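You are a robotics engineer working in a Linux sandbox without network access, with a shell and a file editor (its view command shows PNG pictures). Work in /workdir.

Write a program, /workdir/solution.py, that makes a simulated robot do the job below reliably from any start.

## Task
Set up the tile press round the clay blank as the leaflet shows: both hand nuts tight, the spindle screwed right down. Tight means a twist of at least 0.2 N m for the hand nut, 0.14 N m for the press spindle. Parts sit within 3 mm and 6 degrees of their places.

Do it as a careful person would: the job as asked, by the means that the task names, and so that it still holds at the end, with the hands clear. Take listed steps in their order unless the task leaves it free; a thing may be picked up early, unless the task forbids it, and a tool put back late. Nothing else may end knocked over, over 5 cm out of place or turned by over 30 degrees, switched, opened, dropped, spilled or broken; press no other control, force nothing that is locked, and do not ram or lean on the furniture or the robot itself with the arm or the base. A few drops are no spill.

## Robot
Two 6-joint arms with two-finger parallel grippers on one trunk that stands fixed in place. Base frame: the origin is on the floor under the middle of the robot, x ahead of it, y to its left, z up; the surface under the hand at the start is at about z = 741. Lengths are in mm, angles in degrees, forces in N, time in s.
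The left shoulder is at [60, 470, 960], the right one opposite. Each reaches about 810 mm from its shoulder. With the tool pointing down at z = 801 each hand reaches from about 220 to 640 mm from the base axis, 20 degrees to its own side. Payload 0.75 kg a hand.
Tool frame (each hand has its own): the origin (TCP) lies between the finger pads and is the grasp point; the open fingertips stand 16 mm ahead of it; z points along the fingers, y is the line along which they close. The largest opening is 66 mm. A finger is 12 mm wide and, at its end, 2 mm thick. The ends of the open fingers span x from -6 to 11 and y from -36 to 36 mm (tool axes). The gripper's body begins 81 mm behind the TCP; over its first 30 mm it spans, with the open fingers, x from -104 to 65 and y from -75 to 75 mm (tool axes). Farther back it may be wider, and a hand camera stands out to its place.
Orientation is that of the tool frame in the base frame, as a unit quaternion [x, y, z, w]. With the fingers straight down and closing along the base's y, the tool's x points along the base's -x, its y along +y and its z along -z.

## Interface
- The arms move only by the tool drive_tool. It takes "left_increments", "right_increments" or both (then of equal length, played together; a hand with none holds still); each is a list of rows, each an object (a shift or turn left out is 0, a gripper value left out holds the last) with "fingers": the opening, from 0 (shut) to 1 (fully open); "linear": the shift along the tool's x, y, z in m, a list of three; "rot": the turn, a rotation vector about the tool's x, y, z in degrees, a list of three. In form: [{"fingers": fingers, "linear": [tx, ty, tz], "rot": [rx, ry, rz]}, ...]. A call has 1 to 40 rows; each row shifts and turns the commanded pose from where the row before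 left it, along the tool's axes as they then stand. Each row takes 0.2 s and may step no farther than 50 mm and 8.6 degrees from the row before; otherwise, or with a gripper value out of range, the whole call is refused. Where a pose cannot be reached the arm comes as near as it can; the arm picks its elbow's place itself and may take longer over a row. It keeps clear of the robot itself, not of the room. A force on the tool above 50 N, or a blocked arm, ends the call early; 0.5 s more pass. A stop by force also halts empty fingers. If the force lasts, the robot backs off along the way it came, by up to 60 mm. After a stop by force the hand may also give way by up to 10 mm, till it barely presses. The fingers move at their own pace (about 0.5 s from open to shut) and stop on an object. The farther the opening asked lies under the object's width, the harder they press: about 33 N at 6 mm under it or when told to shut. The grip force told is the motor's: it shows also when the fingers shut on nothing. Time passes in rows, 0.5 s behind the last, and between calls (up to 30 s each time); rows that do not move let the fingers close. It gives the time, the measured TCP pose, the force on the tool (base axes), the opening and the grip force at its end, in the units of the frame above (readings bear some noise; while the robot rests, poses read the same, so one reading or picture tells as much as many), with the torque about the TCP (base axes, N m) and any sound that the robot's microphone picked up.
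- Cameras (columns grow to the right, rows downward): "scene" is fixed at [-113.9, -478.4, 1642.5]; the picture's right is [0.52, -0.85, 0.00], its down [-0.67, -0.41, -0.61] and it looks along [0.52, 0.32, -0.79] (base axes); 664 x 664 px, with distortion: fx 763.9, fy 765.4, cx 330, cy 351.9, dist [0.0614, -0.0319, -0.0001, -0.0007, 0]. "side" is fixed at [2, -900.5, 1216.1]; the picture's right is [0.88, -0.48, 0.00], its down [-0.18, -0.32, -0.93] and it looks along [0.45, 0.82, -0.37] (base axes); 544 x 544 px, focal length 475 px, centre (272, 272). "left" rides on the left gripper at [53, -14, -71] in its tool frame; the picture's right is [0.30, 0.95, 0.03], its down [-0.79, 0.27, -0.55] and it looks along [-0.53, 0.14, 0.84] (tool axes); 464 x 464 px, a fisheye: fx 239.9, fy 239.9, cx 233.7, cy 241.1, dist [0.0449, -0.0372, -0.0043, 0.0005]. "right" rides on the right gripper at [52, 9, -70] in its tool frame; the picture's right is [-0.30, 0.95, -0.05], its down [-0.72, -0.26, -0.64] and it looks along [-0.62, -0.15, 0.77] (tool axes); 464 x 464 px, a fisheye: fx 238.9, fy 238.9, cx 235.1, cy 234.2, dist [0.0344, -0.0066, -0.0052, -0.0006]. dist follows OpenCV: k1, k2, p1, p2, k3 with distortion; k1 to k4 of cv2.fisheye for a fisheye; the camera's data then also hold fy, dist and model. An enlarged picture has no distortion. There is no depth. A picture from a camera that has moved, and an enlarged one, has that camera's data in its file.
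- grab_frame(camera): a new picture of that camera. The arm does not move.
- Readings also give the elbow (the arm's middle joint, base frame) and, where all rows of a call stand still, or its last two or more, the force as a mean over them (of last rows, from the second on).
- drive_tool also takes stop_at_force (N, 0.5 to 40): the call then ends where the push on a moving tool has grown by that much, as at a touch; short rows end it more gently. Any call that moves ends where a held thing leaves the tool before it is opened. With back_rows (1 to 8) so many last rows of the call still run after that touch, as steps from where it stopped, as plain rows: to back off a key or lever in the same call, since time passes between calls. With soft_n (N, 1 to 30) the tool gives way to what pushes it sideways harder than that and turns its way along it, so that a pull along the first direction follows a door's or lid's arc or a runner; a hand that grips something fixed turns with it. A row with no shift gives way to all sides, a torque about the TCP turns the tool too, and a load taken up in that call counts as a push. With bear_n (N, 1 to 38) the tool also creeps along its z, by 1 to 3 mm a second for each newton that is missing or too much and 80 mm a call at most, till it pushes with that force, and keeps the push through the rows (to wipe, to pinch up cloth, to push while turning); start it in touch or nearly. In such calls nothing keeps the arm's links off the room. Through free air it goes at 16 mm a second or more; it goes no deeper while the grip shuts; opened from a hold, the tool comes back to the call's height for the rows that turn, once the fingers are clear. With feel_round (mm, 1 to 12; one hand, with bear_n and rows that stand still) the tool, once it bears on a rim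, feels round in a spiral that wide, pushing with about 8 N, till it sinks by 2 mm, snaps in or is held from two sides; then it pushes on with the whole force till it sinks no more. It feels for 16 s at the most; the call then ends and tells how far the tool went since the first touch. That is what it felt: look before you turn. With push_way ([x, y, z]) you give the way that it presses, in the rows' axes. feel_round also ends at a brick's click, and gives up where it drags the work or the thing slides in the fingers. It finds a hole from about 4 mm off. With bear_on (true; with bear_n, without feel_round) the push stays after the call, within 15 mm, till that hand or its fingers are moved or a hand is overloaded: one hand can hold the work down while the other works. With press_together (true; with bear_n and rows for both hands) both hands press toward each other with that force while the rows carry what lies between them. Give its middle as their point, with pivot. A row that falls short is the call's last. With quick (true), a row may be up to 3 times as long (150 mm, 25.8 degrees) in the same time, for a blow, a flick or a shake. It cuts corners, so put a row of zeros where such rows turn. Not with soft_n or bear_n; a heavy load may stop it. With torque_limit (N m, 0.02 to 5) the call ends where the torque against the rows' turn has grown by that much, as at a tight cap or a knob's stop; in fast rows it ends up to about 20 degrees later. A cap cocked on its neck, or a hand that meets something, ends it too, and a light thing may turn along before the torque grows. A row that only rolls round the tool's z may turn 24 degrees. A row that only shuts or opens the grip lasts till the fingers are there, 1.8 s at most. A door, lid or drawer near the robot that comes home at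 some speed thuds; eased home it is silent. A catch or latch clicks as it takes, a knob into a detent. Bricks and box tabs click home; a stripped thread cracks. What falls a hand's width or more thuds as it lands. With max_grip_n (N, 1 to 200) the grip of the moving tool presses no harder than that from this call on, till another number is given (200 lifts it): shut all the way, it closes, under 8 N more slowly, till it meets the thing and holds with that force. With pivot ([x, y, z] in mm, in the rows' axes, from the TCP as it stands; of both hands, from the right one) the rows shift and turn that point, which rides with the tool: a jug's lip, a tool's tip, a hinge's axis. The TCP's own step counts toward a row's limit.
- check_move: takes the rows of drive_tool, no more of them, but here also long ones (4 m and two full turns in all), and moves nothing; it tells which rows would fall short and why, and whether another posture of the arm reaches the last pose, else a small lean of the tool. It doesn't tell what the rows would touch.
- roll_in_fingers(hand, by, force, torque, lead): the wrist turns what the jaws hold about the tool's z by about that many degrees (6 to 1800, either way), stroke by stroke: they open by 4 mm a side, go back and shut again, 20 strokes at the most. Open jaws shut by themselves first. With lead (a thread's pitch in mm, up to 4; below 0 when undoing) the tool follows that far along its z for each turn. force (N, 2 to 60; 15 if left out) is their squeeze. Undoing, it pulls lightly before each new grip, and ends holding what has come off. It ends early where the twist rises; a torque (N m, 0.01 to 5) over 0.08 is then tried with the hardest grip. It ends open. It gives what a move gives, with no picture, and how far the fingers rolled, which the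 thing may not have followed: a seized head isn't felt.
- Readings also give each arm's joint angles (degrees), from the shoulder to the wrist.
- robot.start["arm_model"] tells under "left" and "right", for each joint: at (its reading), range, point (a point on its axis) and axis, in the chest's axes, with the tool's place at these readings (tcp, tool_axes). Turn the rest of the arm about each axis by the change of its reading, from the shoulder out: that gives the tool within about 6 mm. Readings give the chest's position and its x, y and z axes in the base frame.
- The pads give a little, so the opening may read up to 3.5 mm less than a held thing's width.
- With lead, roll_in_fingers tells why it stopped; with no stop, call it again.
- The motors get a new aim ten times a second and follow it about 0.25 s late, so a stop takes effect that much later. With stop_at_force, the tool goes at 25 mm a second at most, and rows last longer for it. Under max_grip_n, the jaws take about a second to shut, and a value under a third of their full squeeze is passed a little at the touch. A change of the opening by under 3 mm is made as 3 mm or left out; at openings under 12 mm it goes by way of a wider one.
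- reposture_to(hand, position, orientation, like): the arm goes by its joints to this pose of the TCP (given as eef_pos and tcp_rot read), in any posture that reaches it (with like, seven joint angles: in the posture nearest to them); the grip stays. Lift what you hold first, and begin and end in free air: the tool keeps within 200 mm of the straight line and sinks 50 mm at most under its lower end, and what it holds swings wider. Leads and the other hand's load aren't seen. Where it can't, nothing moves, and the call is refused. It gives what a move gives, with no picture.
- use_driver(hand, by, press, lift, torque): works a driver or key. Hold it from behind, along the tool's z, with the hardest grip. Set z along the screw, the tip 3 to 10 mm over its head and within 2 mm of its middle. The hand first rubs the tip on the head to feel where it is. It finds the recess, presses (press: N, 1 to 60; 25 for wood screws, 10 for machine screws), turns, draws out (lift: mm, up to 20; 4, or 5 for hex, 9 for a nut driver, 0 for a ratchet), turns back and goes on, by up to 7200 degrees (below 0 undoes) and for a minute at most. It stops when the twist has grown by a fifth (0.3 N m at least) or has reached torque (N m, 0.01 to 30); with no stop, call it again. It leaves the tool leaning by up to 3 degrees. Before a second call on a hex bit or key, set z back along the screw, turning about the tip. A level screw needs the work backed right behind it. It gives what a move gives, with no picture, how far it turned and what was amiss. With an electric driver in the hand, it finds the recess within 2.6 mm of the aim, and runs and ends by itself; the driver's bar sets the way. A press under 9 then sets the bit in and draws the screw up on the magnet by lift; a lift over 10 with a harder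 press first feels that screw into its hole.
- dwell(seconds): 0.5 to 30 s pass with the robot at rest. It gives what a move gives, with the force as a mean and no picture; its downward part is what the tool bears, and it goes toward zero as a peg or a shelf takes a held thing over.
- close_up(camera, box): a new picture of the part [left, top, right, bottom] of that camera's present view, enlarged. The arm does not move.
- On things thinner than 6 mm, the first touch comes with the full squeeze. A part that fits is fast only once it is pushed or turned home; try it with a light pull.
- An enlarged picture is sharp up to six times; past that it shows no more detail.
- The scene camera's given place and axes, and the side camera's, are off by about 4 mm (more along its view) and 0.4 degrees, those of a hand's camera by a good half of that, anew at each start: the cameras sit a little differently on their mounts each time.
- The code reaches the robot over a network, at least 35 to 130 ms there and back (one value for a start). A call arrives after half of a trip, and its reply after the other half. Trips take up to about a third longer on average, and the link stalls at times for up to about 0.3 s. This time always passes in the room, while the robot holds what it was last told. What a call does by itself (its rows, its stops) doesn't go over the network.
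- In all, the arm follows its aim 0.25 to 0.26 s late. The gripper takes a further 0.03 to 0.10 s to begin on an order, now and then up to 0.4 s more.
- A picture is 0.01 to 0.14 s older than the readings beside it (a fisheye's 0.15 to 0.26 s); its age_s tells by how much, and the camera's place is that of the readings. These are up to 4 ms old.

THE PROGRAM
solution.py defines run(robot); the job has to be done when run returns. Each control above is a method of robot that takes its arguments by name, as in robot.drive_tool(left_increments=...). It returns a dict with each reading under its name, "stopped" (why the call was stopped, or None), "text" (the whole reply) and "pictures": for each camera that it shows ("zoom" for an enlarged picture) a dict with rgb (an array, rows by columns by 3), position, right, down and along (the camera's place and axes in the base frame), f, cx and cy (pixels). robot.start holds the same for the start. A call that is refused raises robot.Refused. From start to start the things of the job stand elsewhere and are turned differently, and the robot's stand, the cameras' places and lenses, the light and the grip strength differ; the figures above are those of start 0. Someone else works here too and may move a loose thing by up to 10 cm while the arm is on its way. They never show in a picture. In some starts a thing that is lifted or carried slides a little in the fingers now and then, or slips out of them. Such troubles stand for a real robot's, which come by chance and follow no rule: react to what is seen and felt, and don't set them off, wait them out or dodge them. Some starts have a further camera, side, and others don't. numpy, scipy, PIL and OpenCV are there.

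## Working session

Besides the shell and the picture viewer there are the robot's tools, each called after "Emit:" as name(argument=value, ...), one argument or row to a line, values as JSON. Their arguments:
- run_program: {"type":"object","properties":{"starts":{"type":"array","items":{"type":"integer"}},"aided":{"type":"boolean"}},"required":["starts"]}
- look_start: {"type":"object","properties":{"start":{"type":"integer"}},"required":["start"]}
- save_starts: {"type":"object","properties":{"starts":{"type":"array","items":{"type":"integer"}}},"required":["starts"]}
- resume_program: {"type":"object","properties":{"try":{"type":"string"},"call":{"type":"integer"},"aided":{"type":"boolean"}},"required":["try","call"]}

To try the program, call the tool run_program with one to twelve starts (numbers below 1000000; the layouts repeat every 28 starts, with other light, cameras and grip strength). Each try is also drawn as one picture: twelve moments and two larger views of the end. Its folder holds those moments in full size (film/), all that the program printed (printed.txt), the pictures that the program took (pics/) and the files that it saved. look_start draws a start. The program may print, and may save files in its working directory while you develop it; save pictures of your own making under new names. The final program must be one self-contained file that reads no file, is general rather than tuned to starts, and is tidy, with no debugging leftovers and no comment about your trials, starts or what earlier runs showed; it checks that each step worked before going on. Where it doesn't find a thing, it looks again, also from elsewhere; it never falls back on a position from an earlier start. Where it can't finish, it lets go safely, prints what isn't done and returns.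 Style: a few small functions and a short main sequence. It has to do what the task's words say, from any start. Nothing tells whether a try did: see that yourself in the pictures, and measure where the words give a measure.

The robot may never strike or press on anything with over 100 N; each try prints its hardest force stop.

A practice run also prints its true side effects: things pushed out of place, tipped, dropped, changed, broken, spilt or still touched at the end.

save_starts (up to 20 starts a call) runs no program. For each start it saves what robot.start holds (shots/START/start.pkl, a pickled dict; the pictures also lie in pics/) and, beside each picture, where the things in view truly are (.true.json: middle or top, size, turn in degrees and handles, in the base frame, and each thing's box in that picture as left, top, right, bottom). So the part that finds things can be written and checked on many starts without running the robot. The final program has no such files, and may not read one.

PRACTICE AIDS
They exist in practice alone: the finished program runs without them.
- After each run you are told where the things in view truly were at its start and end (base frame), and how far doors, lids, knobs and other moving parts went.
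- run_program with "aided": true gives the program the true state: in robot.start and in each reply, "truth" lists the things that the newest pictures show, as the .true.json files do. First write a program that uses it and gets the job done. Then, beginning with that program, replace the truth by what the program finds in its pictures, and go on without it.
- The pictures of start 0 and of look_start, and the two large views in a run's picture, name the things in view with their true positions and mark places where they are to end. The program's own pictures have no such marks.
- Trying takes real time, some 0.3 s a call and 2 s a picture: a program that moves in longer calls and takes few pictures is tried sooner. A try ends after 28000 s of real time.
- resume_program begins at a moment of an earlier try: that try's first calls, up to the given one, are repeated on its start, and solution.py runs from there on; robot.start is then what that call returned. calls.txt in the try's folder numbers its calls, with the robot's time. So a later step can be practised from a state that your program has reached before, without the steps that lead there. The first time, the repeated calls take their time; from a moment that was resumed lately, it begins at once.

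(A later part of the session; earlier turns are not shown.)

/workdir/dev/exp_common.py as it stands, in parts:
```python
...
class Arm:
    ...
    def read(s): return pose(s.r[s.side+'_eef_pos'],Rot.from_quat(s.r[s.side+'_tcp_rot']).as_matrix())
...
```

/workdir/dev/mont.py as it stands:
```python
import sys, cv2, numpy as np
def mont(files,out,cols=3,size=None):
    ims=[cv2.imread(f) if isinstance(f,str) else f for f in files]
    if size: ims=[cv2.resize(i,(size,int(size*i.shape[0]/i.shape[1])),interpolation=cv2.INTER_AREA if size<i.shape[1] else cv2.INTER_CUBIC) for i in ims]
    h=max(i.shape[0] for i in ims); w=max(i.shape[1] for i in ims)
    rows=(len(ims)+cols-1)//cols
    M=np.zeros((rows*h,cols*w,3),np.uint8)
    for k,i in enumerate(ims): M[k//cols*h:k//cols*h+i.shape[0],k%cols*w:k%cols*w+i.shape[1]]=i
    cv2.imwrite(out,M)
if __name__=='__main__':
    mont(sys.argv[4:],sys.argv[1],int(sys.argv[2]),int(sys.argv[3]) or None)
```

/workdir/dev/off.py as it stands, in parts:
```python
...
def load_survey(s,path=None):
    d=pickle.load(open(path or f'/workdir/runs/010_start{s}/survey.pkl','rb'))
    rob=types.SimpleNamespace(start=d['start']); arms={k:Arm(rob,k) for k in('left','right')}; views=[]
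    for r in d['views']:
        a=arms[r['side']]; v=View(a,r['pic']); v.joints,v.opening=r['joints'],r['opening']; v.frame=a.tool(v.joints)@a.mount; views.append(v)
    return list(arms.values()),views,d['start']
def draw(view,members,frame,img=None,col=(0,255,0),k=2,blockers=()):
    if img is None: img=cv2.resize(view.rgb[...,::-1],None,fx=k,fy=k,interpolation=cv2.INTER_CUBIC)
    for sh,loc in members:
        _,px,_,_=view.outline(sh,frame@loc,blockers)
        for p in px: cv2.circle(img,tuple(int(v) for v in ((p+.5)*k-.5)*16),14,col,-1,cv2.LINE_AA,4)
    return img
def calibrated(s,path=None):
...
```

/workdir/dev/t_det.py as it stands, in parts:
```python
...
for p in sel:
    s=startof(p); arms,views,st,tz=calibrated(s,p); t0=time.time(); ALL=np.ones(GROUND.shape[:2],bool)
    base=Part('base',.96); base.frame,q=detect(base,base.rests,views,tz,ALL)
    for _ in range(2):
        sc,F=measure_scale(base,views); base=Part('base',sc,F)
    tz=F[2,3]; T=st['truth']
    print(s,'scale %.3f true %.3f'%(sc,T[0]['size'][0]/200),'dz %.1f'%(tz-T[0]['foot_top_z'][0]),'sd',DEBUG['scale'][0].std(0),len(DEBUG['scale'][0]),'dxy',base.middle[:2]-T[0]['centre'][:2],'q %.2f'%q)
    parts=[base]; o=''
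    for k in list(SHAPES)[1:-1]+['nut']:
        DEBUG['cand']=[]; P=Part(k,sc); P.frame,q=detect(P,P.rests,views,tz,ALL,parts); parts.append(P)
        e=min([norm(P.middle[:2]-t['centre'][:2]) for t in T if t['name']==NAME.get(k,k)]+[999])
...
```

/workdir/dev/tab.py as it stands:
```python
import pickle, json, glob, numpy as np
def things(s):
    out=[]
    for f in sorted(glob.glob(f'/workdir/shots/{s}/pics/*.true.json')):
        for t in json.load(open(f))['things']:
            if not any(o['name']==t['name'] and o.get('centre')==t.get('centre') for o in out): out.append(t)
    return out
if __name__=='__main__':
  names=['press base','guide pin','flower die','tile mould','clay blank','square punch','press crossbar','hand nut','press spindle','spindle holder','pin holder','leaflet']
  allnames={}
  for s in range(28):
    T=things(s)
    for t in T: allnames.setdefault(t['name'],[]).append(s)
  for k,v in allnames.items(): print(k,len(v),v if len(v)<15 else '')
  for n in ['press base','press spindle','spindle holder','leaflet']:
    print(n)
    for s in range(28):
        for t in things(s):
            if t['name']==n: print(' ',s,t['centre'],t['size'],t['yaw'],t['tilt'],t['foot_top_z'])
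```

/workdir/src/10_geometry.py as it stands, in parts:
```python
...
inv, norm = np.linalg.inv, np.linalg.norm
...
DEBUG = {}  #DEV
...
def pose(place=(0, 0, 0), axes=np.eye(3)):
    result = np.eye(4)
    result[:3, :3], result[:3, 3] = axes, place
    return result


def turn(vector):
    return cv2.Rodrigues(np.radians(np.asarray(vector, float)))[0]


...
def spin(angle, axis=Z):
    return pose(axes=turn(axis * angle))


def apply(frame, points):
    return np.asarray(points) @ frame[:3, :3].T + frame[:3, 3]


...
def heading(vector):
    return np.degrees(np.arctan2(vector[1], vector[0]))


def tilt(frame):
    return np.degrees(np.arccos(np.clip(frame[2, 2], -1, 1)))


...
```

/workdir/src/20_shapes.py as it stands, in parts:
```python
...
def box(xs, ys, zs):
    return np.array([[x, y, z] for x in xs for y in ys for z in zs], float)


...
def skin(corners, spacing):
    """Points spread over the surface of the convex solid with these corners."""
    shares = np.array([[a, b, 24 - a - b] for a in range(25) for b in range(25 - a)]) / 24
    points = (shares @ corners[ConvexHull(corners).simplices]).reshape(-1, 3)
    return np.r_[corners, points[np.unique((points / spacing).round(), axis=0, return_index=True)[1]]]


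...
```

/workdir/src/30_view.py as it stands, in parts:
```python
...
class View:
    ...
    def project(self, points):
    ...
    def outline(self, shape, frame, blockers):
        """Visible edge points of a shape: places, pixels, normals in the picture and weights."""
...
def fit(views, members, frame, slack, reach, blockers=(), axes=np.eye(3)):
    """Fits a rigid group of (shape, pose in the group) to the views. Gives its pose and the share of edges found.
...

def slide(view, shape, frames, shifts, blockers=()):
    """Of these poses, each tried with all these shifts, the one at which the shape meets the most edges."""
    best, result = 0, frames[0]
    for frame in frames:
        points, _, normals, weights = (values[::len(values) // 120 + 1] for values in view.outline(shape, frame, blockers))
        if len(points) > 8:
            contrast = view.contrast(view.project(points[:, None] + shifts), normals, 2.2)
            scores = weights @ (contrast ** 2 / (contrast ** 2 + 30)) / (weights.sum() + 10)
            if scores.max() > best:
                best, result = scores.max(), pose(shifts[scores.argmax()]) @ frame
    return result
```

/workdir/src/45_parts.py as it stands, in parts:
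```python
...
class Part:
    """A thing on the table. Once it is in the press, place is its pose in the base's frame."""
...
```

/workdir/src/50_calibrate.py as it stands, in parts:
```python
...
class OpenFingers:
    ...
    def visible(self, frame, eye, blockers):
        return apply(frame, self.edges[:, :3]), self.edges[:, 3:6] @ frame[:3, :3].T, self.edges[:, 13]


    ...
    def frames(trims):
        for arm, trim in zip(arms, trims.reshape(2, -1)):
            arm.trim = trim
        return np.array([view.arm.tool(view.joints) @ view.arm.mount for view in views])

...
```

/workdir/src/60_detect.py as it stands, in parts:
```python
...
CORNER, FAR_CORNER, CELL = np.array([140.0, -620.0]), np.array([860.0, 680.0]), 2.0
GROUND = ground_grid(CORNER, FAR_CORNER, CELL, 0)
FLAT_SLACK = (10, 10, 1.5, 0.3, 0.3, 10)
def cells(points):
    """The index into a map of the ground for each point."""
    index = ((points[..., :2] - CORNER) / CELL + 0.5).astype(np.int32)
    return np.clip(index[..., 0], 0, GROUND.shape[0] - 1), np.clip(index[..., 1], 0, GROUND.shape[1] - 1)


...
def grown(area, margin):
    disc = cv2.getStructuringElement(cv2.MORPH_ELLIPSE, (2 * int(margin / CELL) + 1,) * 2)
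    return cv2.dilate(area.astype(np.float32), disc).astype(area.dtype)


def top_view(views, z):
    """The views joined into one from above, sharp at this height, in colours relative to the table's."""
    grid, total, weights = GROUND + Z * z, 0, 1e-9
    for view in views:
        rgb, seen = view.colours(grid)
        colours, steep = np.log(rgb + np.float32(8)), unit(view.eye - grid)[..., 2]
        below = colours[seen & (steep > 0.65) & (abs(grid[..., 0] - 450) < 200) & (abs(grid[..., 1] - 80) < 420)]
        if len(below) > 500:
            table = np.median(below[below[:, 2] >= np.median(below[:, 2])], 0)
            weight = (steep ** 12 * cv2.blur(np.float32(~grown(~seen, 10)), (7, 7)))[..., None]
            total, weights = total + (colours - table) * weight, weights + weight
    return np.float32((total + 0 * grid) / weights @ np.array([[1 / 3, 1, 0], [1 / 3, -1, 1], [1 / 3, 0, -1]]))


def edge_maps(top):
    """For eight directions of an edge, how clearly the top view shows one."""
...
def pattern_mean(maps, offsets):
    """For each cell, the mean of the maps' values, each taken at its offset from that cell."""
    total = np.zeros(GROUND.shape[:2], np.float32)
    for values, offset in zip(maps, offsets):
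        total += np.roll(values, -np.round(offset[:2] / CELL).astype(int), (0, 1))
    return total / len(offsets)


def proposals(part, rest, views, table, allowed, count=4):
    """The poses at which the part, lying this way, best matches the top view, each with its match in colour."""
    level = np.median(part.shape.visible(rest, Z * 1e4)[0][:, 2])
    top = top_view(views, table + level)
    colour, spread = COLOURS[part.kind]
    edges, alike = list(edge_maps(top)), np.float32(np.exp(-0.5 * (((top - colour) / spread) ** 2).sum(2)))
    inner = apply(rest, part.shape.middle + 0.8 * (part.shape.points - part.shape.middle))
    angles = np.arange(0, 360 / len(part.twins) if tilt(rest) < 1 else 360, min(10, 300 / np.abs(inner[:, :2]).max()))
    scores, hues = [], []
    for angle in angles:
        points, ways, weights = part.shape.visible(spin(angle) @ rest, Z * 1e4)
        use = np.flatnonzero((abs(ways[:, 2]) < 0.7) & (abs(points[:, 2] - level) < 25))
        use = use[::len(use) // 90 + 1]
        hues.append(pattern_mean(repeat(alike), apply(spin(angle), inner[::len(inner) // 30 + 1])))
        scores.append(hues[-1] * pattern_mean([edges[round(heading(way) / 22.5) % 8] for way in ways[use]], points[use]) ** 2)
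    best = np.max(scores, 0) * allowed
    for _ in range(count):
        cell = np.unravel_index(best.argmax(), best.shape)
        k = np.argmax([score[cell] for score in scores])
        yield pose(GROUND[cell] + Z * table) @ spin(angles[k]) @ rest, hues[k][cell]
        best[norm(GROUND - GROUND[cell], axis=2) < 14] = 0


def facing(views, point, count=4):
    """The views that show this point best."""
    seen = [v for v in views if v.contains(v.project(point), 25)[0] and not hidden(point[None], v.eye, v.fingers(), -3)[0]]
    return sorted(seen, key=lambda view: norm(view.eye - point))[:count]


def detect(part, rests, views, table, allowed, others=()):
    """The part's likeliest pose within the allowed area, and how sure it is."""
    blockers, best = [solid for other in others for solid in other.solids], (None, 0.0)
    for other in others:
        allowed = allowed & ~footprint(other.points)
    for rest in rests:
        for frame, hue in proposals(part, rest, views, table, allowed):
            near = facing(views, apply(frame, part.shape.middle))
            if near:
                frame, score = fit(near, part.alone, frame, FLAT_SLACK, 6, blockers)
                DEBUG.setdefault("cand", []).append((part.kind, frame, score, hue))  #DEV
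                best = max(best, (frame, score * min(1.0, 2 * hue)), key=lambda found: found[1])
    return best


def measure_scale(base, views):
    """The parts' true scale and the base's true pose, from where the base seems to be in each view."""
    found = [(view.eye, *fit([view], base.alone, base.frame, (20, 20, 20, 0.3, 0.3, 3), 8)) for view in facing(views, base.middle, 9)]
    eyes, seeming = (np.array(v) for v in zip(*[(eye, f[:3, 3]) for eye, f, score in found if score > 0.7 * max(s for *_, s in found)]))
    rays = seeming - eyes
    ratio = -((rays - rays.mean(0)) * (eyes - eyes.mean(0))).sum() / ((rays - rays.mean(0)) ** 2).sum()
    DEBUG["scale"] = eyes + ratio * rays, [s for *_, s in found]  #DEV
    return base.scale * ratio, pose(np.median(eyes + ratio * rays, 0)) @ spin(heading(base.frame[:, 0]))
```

```bash
cd /workdir && cat > /tmp/t.py <<'EOF'
exec(open('/workdir/dev/off.py').read())
ims=[]
for s,k,sc in ((18,'base',.96),(1,'spindle',.94)):
    arms,views,st,tz=calibrated(s,f'/workdir/runs/010_start{s}/survey.pkl'); DEBUG['cand']=[]
    P=Part(k,sc); detect(P,P.rests,views,tz,np.ones(GROUND.shape[:2],bool))
    for c in DEBUG['cand']: print(c[0],apply(c[1],P.shape.middle),heading(c[1][:,0]),c[2:])
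    c=DEBUG['cand'][0]
    for v in facing(views,apply(c[1],P.shape.middle)): ims.append(draw(v,P.alone,c[1]))
mont(ims,'/tmp/v/a.png',4,480)
EOF
python3 /tmp/t.py
```

```text
base [558.79 -16.39 794.92] 129.25259104552524 (np.float64(0.2475095383661845), np.float32(0.70185184))
base [554.63  -1.15 795.96] 129.385500793277 (np.float64(0.2675957115434158), np.float32(0.68010616))
base [567.2  -8.4 794.7] 132.5312505036939 (np.float64(0.39375834049204833), np.float32(0.6266526))
base [568.51 -27.66 797.13] 124.65315604242308 (np.float64(0.14578980032674313), np.float32(0.67663383))
spindle [238.73 -25.2  761.08] 145.90096413454845 (np.float64(0.19044087350722996), np.float32(0.759457))
spindle [207.49  -4.06 761.1 ] -100.3463332845078 (np.float64(0.17011503462390215), np.float32(0.8524266))
spindle [220.22  15.69 759.85] -179.93104781285726 (np.float64(0.09744607317643175), np.float32(0.8041323))
spindle [184.44   6.42 761.14] -59.125480964544515 (np.float64(0.15368353305415597), np.float32(0.842058))
```

View /tmp/v/a.png

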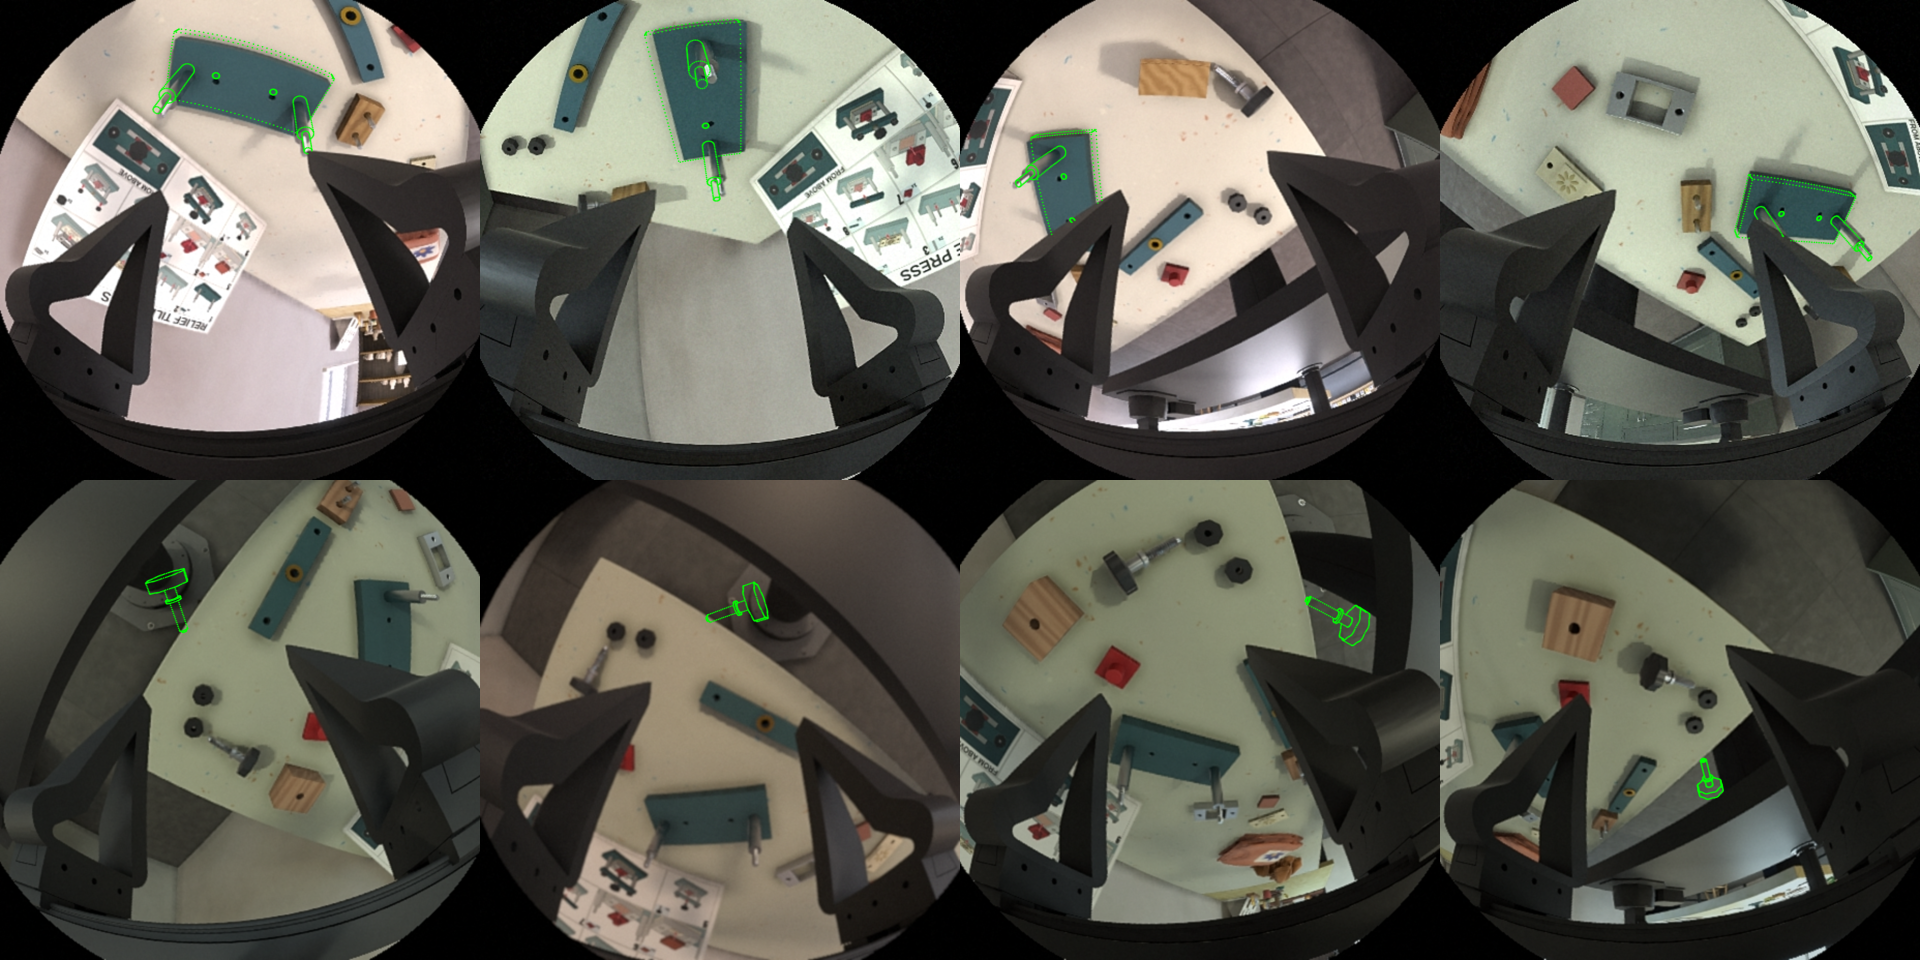

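```bash
cd /workdir && python3 - <<'EOF'
s=open('/workdir/src/30_view.py').read()
i=s.index('def slide(')
s=s[:i]+'''def edges_met(view, shape, frame, shifts, blockers):
    """For each shift of the shape, the share of its outline that lies on edges of the picture."""
    points, _, normals, weights = (values[::len(values) // 120 + 1] for values in view.outline(shape, frame, blockers))
    if len(points) < 8:
        return np.zeros(len(shifts))
    contrast = view.contrast(view.project(points[:, None] + shifts), normals, 1.6)
    return weights @ (contrast ** 2 / (contrast ** 2 + 20)) / (weights.sum() + 10)


def slide(views, shape, frames, shifts, blockers=()):
    """Of these poses, each tried with all these shifts, the one at which the shape meets the most edges."""
    scores = np.array([sum(edges_met(view, shape, frame, shifts, blockers) for view in views) for frame in frames])
    k, i = np.unravel_index(scores.argmax(), scores.shape)
    return pose(shifts[i]) @ frames[k]
'''
open('/workdir/src/30_view.py','w').write(s)
s=open('/workdir/src/50_calibrate.py').read()
s=s.replace('slide(view, ','slide([view], ')
open('/workdir/src/50_calibrate.py','w').write(s)
s=open('/workdir/src/60_detect.py').read()
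s=s.replace('''                frame, score = fit(near, part.alone, frame, FLAT_SLACK, 6, blockers)
''','''                frame, score = settle_on_table(part, near, frame, 9, blockers)
''')
s=s.replace('''def detect(''','''def settle_on_table(part, views, frame, reach, blockers=()):
    """The pose of a part that lies on the table within reach of this pose, and the share of its edges found."""
    centre, steps = pose(apply(frame, part.shape.middle)), np.linspace(-reach, reach, 19)
    turned = [centre @ spin(k * 120 / np.ptp(part.shape.points)) @ inv(centre) @ frame for k in range(-2, 3)]
    frame = slide(views, part.shape, turned, box(steps, steps, [0]), blockers)
    return fit(views, part.alone, frame, FLAT_SLACK, 3, blockers)


def table_area(top):
    """Where the table is: within the straight edges at which its pale top ends."""
    pale = ((top[..., 0] > -0.6) & (abs(top[..., 1:]).max(2) < 0.15)).ravel()
    area = np.ones(GROUND.shape[:2], bool)
    for inward in (0, 90, -90):
        rises = []
        for angle in np.arange(inward - 20, inward + 20, 0.5):
            depth = np.int32((GROUND @ turn(Z * angle)[:, 0] + 1200) / CELL)
            share, count = np.bincount(depth.ravel(), pale), np.bincount(depth.ravel())
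            rise = (share[6:] / (count[6:] + 1) - share[:-6] / (count[:-6] + 1)) * (count[:-6] > 150)
            rises.append((rise.max(), depth > rise.argmax() + 3))
        rise, inside = max(rises, key=lambda found: found[0])
        area &= inside | (rise < 0.3)
    return area


def detect(''')
s=s.replace('''    found = [(view.eye, *fit([view], base.alone, base.frame, (20, 20, 20, 0.3, 0.3, 3), 8)) for view in facing(views, base.middle, 9)]
    eyes, seeming = (np.array(v) for v in zip(*[(eye, f[:3, 3]) for eye, f, score in found if score > 0.7 * max(s for *_, s in found)]))
    rays = seeming - eyes
''','''    found = [(*fit([view], base.alone, base.frame, (20, 20, 20, 0.3, 0.3, 3), 10), view.eye)
             for view in facing(views, base.middle, 9)]
    found = sorted(found, key=lambda item: -item[1])[:6]
    eyes, rays = np.array([eye for _, _, eye in found]), np.array([frame[:3, 3] - eye for frame, _, eye in found])
''').replace('''    DEBUG["scale"] = eyes + ratio * rays, [s for *_, s in found]  #DEV''','''    DEBUG["scale"] = eyes + ratio * rays, 0  #DEV''')
open('/workdir/src/60_detect.py','w').write(s)
s=open('/workdir/dev/t_det.py').read()
s=s.replace("ALL=np.ones(GROUND.shape[:2],bool)","top=top_view(views,tz); TA=table_area(top); ALL=grown(TA,10)")
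s=s.replace("sel=[","ims=[]\nsel=[")
s+='''    im=np.clip(np.exp(top@inv(np.array([[1 / 3, 1, 0], [1 / 3, -1, 1], [1 / 3, 0, -1]])))*200,0,255).astype(np.uint8)[...,::-1].copy(); im[~TA,2]=255
    for P in parts: im[cells(P.shape.visible(P.frame,P.middle+Z*1e4)[0])]=(0,255,0)
    ims.append(im[::-1,::-1])
mont(ims,'/tmp/v/a.png',4,480)
'''
open('/workdir/dev/t_det.py','w').write(s)
EOF
python3 dev/t_det.py 010_ 008_start2 008_start3 008_start1
```

```text
Traceback (most recent call last):
  File "/workdir/dev/t_det.py", line 9, in <module>
    sc,F=measure_scale(base,views); base=Part('base',sc,F)
         ~~~~~~~~~~~~~^^^^^^^^^^^^
  File "/workdir/src/60_detect.py", line 128, in measure_scale
    for view in facing(views, base.middle, 9)]
                              ^^^^^^^^^^^
  File "/workdir/src/45_parts.py", line 58, in middle
    return apply(self.frame, self.shape.middle)
  File "/workdir/src/10_geometry.py", line 39, in apply
    return np.asarray(points) @ frame[:3, :3].T + frame[:3, 3]
                                ~~~~~^^^^^^^^
TypeError: 'NoneType' object is not subscriptable
```

View /tmp/v/a.png

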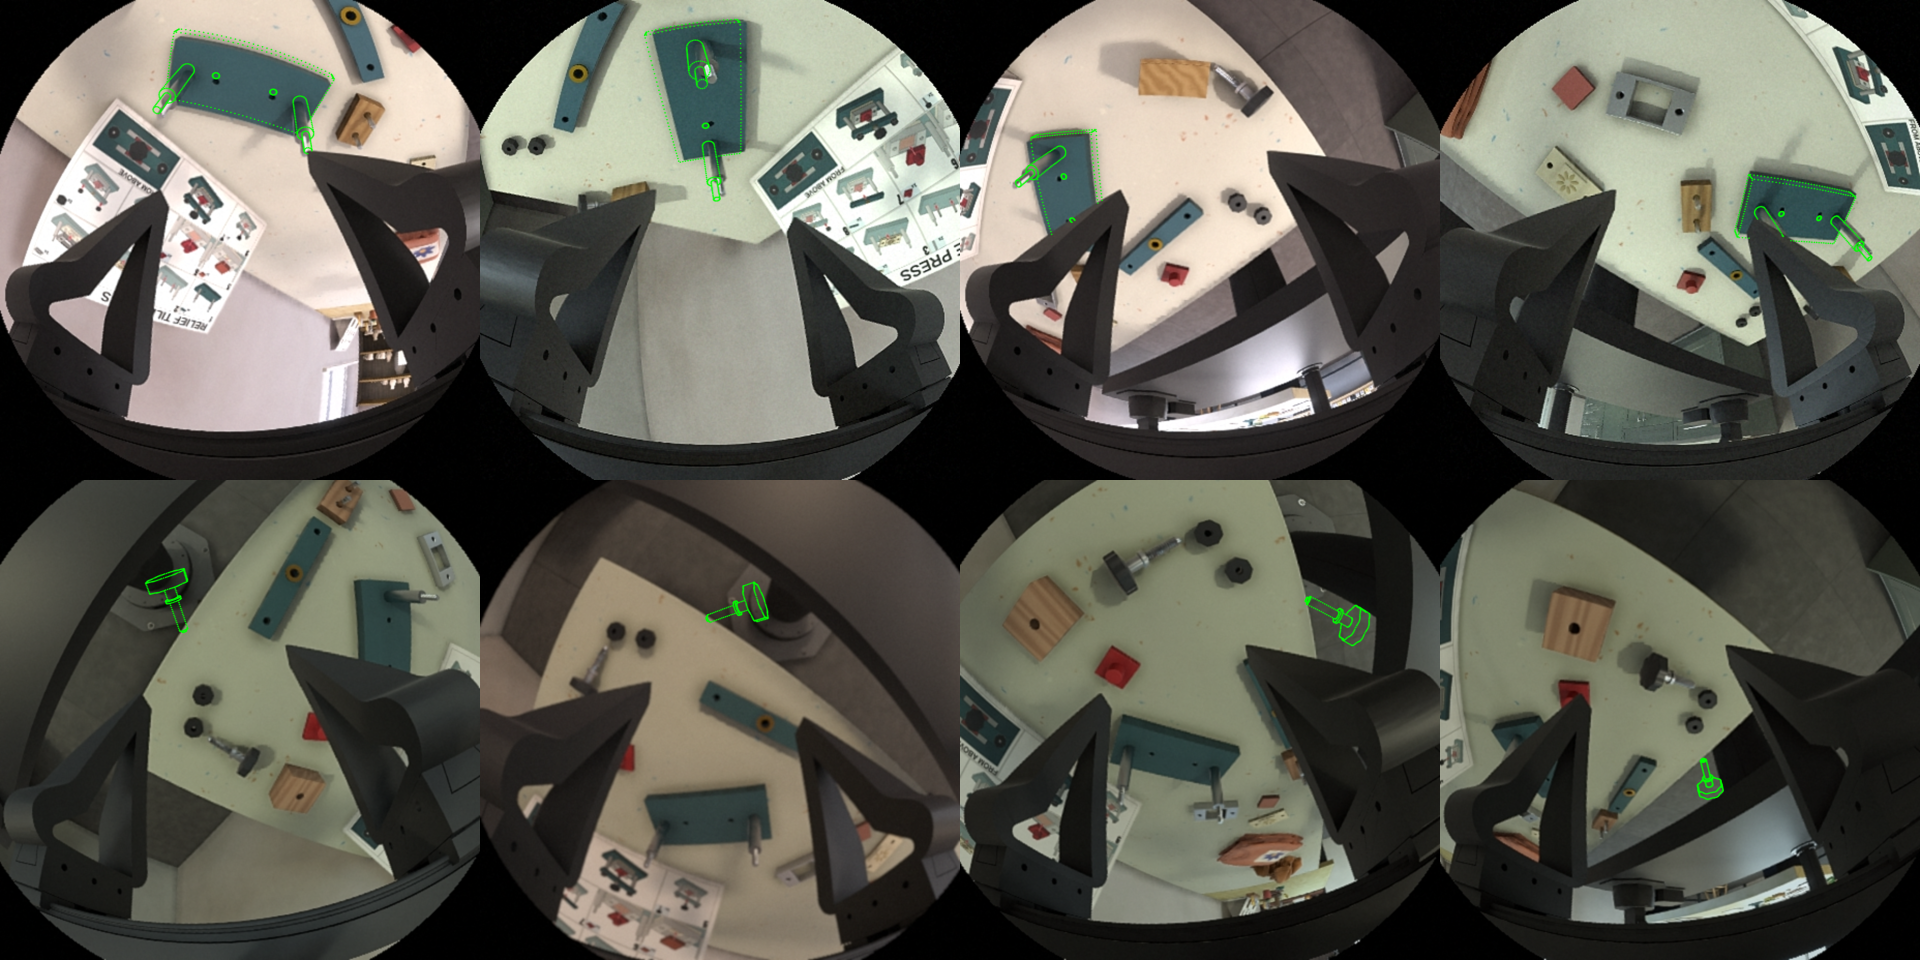

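```bash
cd /workdir && python3 - <<'EOF'
s=open('/workdir/src/60_detect.py').read()
s=s.replace("grid, total, weights = GROUND + Z * z, 0, 1e-9","grid, total, weights = GROUND + Z * z, np.full(GROUND.shape, -5e-7), 1e-7")
s=s.replace("(total + 0 * grid)","total").replace("for inward in (0, 90, -90):","for inward in (0, 90):")
open('/workdir/src/60_detect.py','w').write(s)
EOF
rm /tmp/v/a.png; python3 dev/t_det.py 010_ 008_start2 008_start3 008_start1
```

```text
12 scale 0.948 true 0.930 dz 11.6 sd [2.24 3.41 6.87] 5 dxy [-0.41 12.32] q 0.29
    croc 0.35/0.25  punp 0.33/0.00 E16 moum 0.37/0.00  pinh 0.35/0.34 E12 clac 0.33/0.28  spih 0.45/0.00 E13 died 0.34/0.00  spis 0.23/0.17 E999 nutn 0.37/0.34  nutn 0.34/0.26 E401 t 18
13 scale 0.964 true 0.965 dz 1.8 sd [1.06 0.52 0.91] 4 dxy [-1.   -6.84] q 0.49
    croc 0.79/0.32  punp 0.63/0.00  moum 0.68/0.28  pinh 0.60/0.32  clac 0.64/0.23  spih 0.68/0.00 E999 died 0.55/0.27  spis 0.42/0.25 E10 nutn 0.77/0.74  nutn 0.74/0.33  t 17
15 scale 0.969 true 0.965 dz -4.2 sd [1.09 0.63 1.18] 6 dxy [ 5.56 -0.01] q 0.67
    croc 0.88/0.39  punp 0.71/0.00  moum 0.71/0.27  pinh 0.69/0.35  clac 0.73/0.23  spih 0.77/0.00  died 0.63/0.23  spis 0.55/0.25  nutn 0.77/0.76  nutn 0.76/0.25  t 16
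2 scale 0.984 true 0.985 dz 0.2 sd [0.29 0.53 0.89] 6 dxy [2.82 2.24] q 0.67
    croc 0.82/0.37  punp 0.79/0.00  moum 0.67/0.31  pinh 0.74/0.24  clac 0.80/0.36  spih 0.78/0.20  died 0.37/0.24  spis 0.49/0.19  nutn 0.76/0.75  nutn 0.75/0.26  t 16
21 scale 0.966 true 0.930 dz -8.5 sd [0.37 3.11 4.11] 3 dxy [10.2  -2.26] q 0.38
    croc 0.75/0.34  punp 0.71/0.00  moum 0.55/0.23 E14 pinh 0.49/0.28 E11 clac 0.57/0.24  spih 0.54/0.00 E999 died 0.52/0.31 E13 spis 0.16/0.13 E464 nutn 0.48/0.46  nutn 0.46/0.12 E12 t 17
22 scale 0.965 true 0.940 dz 4.9 sd [2.11 1.22 3.84] 4 dxy [12.85  0.66] q 0.43
    croc 0.63/0.30  punp 0.65/0.00 E10 moum 0.74/0.32 E18 pinh 0.41/0.31 E11 clac 0.64/0.14 E17 spih 0.75/0.00 E14 died 0.44/0.23 E17 spis 0.40/0.18 E14 nutn 0.56/0.56 E15 nutn 0.56/0.22 E14 t 18
24 scale 0.982 true 0.975 dz -25.6 sd [3.13 2.   3.23] 3 dxy [410.2  752.45] q 0.01Traceback (most recent call last):
  File "/workdir/dev/t_det.py", line 15, in <module>
    e=min([norm(P.middle[:2]-t['centre'][:2]) for t in T if t['name']==NAME.get(k,k)]+[999])
                ^^^^^^^^
  File "/workdir/src/45_parts.py", line 58, in middle
    return apply(self.frame, self.shape.middle)
  File "/workdir/src/10_geometry.py", line 39, in apply
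    return np.asarray(points) @ frame[:3, :3].T + frame[:3, 3]
                                ~~~~~^^^^^^^^
TypeError: 'NoneType' object is not subscriptable
```

```bash
cd /workdir && mkdir -p old && mv runs/008_* old/ ; python3 dev/t_det.py 010_ && ls /tmp/v/a.png
```

```text
1 scale 0.939 true 0.940 dz 0.2 sd [0.21 0.18 0.39] 6 dxy [1.49 0.64] q 0.67
    croc 0.90/0.41  punp 0.72/0.00  moum 0.74/0.30  pinh 0.58/0.25  clac 0.69/0.32  spih 0.52/0.14  died 0.51/0.00  spis 0.26/0.13 E74 nutn 0.76/0.34  nutn 0.34/0.17 E91 t 19
14 scale 0.993 true 0.990 dz 2.0 sd [0.22 0.26 0.46] 6 dxy [ 4.57 -1.96] q 0.64
    croc 0.82/0.42  punp 0.78/0.00  moum 0.75/0.27  pinh 0.74/0.38  clac 0.85/0.20  spih 0.81/0.26  died 0.65/0.30  spis 0.56/0.16  nutn 0.71/0.66  nutn 0.66/0.32  t 17
18 scale 0.939 true 0.940 dz 0.1 sd [0.3  0.5  0.38] 4 dxy [-1.66 -6.01] q 0.70
    croc 0.88/0.37  punp 0.79/0.00  moum 0.75/0.32  pinh 0.76/0.35  clac 0.79/0.38  spih 0.73/0.22  died 0.51/0.24  spis 0.72/0.21  nutn 0.85/0.81  nutn 0.81/0.26  t 16
26 scale 0.941 true 0.940 dz 0.8 sd [0.36 0.33 0.78] 4 dxy [ 1.38 -1.38] q 0.56
    croc 0.83/0.37  punp 0.76/0.00  moum 0.66/0.23  pinh 0.64/0.30  clac 0.72/0.33  spih 0.80/0.24  died 0.44/0.18  spis 0.68/0.14  nutn 0.76/0.73  nutn 0.73/0.21  t 16
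4 scale 0.944 true 0.945 dz -2.1 sd [0.22 1.03 1.02] 6 dxy [ 2.25 -1.43] q 0.43
    croc 0.65/0.20  punp 0.75/0.00  moum 0.68/0.22  pinh 0.66/0.31  clac 0.76/0.36  spih 0.72/0.24  died 0.60/0.26  spis 0.27/0.22 E312 nutn 0.78/0.76  nutn 0.76/0.29  t 18
5 scale 0.965 true 0.965 dz -1.6 sd [0.59 0.41 0.82] 5 dxy [-0.3   5.78] q 0.71
    croc 0.88/0.41  punp 0.81/0.00  moum 0.74/0.30  pinh 0.53/0.33  clac 0.73/0.42  spih 0.77/0.00  died 0.56/0.27  spis 0.66/0.31  nutn 0.82/0.82  nutn 0.82/0.25  t 18
7 scale 0.978 true 0.975 dz -1.4 sd [0.42 0.37 0.91] 4 dxy [0.62 4.66] q 0.67
    croc 0.89/0.38  punp 0.75/0.00  moum 0.70/0.35  pinh 0.77/0.34  clac 0.83/0.31  spih 0.69/0.25  died 0.55/0.23  spis 0.57/0.23  nutn 0.81/0.72  nutn 0.72/0.25  t 17
9 scale 0.982 true 0.990 dz -1.1 sd [0.33 0.44 0.92] 3 dxy [0.37 1.11] q 0.63
    croc 0.89/0.40  punp 0.77/0.00  moum 0.71/0.30  pinh 0.62/0.30  clac 0.83/0.25  spih 0.79/0.25  died 0.55/0.29  spis 0.28/0.17 E483 nutn 0.80/0.76  nutn 0.76/0.34  t 18
/tmp/v/a.png
```

View /tmp/v/a.png

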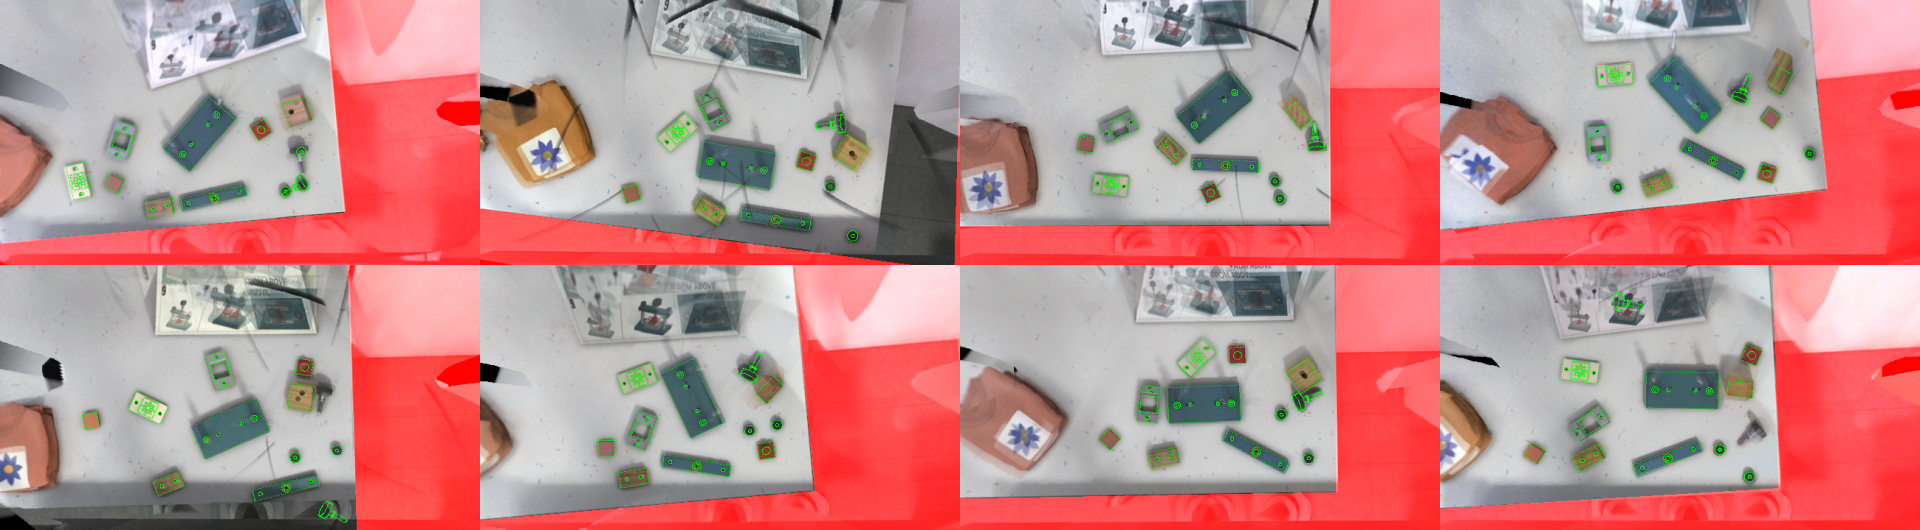

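```bash
cd /workdir && python3 - <<'EOF'
s=open('/workdir/src/60_detect.py').read()
i=s.index('def proposals'); j=s.index('def facing')
s=s[:i]+'''def proposals(part, rest, views, table, allowed):
    """The poses at which the part, lying this way, best matches the top view, each with its match in colour."""
    level = np.median(part.shape.visible(rest, Z * 1e4)[0][:, 2])
    top, (colour, spread) = top_view(views, table + level), COLOURS[part.kind]
    edges, alike = list(edge_maps(top)), np.float32(np.exp(-0.5 * (((top - colour) / spread) ** 2).sum(2)))
    bulk = skin(max(part.shape.pieces, key=lambda piece: ConvexHull(piece).volume), 6)
    inner = apply(rest, 0.75 * bulk + 0.25 * bulk.mean(0))[::len(bulk) // 30 + 1]
    angles = np.arange(0, 360 / len(part.twins) if tilt(rest) < 1 else 360, min(10, 700 / np.ptp(part.shape.points)))
    scores, hues = [], []
    for angle in angles:
        points, ways, _ = part.shape.visible(spin(angle) @ rest, Z * 1e4)
        use = np.flatnonzero((abs(ways[:, 2]) < 0.7) & (abs(points[:, 2] - level) < 25))
        use = use[::len(use) // 90 + 1]
        outline = pattern_mean([edges[round(heading(way) / 22.5) % 8] for way in ways[use]], points[use])
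        hues.append(pattern_mean(repeat(alike), apply(spin(angle), inner)))
        scores.append(hues[-1] * outline ** 2 * allowed)
    scores = np.array(scores)
    for _ in range(4 if tilt(rest) < 1 else 12):
        k, *cell = np.unravel_index(scores.argmax(), scores.shape)
        yield pose(GROUND[tuple(cell)] + Z * table) @ spin(angles[k]) @ rest, hues[k][tuple(cell)]
        similar = np.cos(np.radians(angles - angles[k])) > (-2 if tilt(rest) < 1 else 0.9)
        scores[similar[:, None, None] & (norm(GROUND - GROUND[tuple(cell)], axis=2) < 16)] = 0


'''+s[j:]
i=s.index('def table_area'); j=s.index('def detect')
s=s[:i]+'''def table_area(top):
    """Where the table is: within the long straight edges at which the darker floor ends."""
    area, slope = np.ones(GROUND.shape[:2], bool), np.stack(np.gradient(cv2.blur(top[..., 0], (3, 3))), -1)
    for inward in (0, 90):
        rises = []
        for angle in np.arange(inward - 20, inward + 20, 0.5):
            normal = turn(Z * angle)[:, 0]
            depth = np.int32((GROUND @ normal + 1200) / CELL)
            rise = np.bincount(depth.ravel(), (np.clip(slope @ normal[:2], -0.1, 0.1) * (top[..., 0] > -0.9)).ravel())
            rises.append((rise.max(), depth > rise.argmax()))
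        rise, inside = max(rises, key=lambda found: found[0])
        DEBUG[inward] = rise  #DEV
        area &= inside | (rise < 6)
    return area


'''+s[j:]
i=s.index('def measure_scale')
s=s[:i]+'''def measure_scale(parts, views):
    """The parts' true scale and the table's height, from where the parts seem to be in each view."""
    sights = []
    for part in parts:
        found = [(*fit([view], part.alone, part.frame, (20, 20, 20, 0.3, 0.3, 3), 8), view.eye) for view in views]
        found = sorted(found, key=lambda item: -item[1] / norm(item[2] - part.middle))[:6]
        sights.append([(eye, frame[:3, 3] - eye) for frame, _, eye in found])
    eyes, rays = np.moveaxis(sights, 2, 0)
    ratios = np.arange(0.9, 1.1, 0.001)
    places = eyes + ratios[:, None, None, None] * rays
    best = norm(places - np.median(places, 2, keepdims=True), axis=3).sum((1, 2)).argmin()
    DEBUG["scale"] = places[best][0], 0  #DEV
    return parts[0].scale * ratios[best], np.median(places[best, ..., 2])
'''
open('/workdir/src/60_detect.py','w').write(s)
s=open('/workdir/dev/t_det.py').read()
i=s.index("    base=Part('base',.96)"); j=s.index("    print(s,'scale")
s=s[:i]+'''    sc=.96
    for _ in range(2):
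        big=[Part(k,sc) for k in ('base','crossbar')]
        for k,P in enumerate(big): P.frame,q=detect(P,P.rests,views,tz,ALL,big[:k])
        sc,tz=measure_scale(big,views)
    base=big[0]; T=st['truth']; print(DEBUG[0].round(),DEBUG[90].round(),end=' ')
'''+s[j:]
s=s.replace("list(SHAPES)[1:-1]+['nut']","list(SHAPES)[1:-3]+['nut','nut','spindle']")
s=s.replace("mont(ims,","ims+=[v.rgb[...,::-1] for v in load_survey(14)[1][3:13:3]]\nmont(ims,")
open('/workdir/dev/t_det.py','w').write(s)
EOF
rm /tmp/v/a.png; python3 dev/t_det.py 010_
```

```text
42.0 29.0 1 scale 0.939 true 0.940 dz -0.9 sd [0.33 0.54 0.64] 6 dxy [1.2  0.61] q 0.90
    croc 0.90/0.34  punp 0.72/0.00  moum 0.74/0.31  pinh 0.55/0.27  clac 0.69/0.33  spih 0.54/0.26  died 0.51/0.29  nutn 0.78/0.77  nutn 0.77/0.33  spis 0.60/0.29  t 25
43.0 23.0 14 scale 0.993 true 0.990 dz 0.9 sd [0.21 0.15 0.58] 6 dxy [ 4.63 -1.81] q 0.83
    croc 0.83/0.38  punp 0.78/0.00  moum 0.75/0.33  pinh 0.74/0.37  clac 0.85/0.14  spih 0.81/0.33  died 0.66/0.30  nutn 0.71/0.62  nutn 0.62/0.32  spis 0.58/0.27  t 26
49.0 31.0 18 scale 0.940 true 0.940 dz -0.4 sd [0.32 0.5  0.39] 6 dxy [-1.58 -6.1 ] q 0.88
    croc 0.88/0.37  punp 0.75/0.00  moum 0.75/0.33  pinh 0.76/0.35  clac 0.78/0.37  spih 0.73/0.30  died 0.52/0.24  nutn 0.83/0.81  nutn 0.81/0.32  spis 0.72/0.26  t 26
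53.0 18.0 26 scale 0.939 true 0.940 dz -0.3 sd [0.37 0.59 0.77] 6 dxy [ 1.53 -1.75] q 0.83
    croc 0.83/0.38  punp 0.76/0.00  moum 0.66/0.25  pinh 0.64/0.25  clac 0.72/0.32  spih 0.80/0.28  died 0.44/0.19  nutn 0.76/0.73  nutn 0.73/0.26  spis 0.69/0.33  t 27
29.0 29.0 4 scale 0.944 true 0.945 dz -2.7 sd [0.3  0.78 1.19] 6 dxy [ 2.21 -1.79] q 0.68
    croc 0.68/0.33  punp 0.75/0.00  moum 0.67/0.32  pinh 0.66/0.32  clac 0.76/0.37  spih 0.72/0.33  died 0.60/0.29  nutn 0.77/0.76  nutn 0.76/0.44  spis 0.53/0.32  t 28
45.0 31.0 5 scale 0.966 true 0.965 dz -3.2 sd [0.74 0.37 0.8 ] 6 dxy [-0.62  5.87] q 0.88
    croc 0.88/0.41  punp 0.81/0.10  moum 0.75/0.30  pinh 0.49/0.33  clac 0.74/0.29  spih 0.77/0.16  died 0.56/0.26  nutn 0.82/0.77  nutn 0.77/0.30  spis 0.67/0.34  t 28
50.0 29.0 7 scale 0.973 true 0.975 dz -0.9 sd [0.57 0.55 0.81] 6 dxy [0.43 4.38] q 0.89
    croc 0.89/0.38  punp 0.75/0.00  moum 0.70/0.32  pinh 0.76/0.34  clac 0.83/0.31  spih 0.70/0.26  died 0.55/0.24  nutn 0.81/0.72  nutn 0.72/0.28  spis 0.58/0.31  t 29
44.0 30.0 9 scale 0.988 true 0.990 dz -2.5 sd [0.6  0.22 0.92] 6 dxy [0.29 0.6 ] q 0.90
    croc 0.90/0.41  punp 0.77/0.00  moum 0.71/0.34  pinh 0.66/0.29  clac 0.83/0.30  spih 0.81/0.25  died 0.55/0.30  nutn 0.80/0.77  nutn 0.77/0.33  spis 0.57/0.19  t 30
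```

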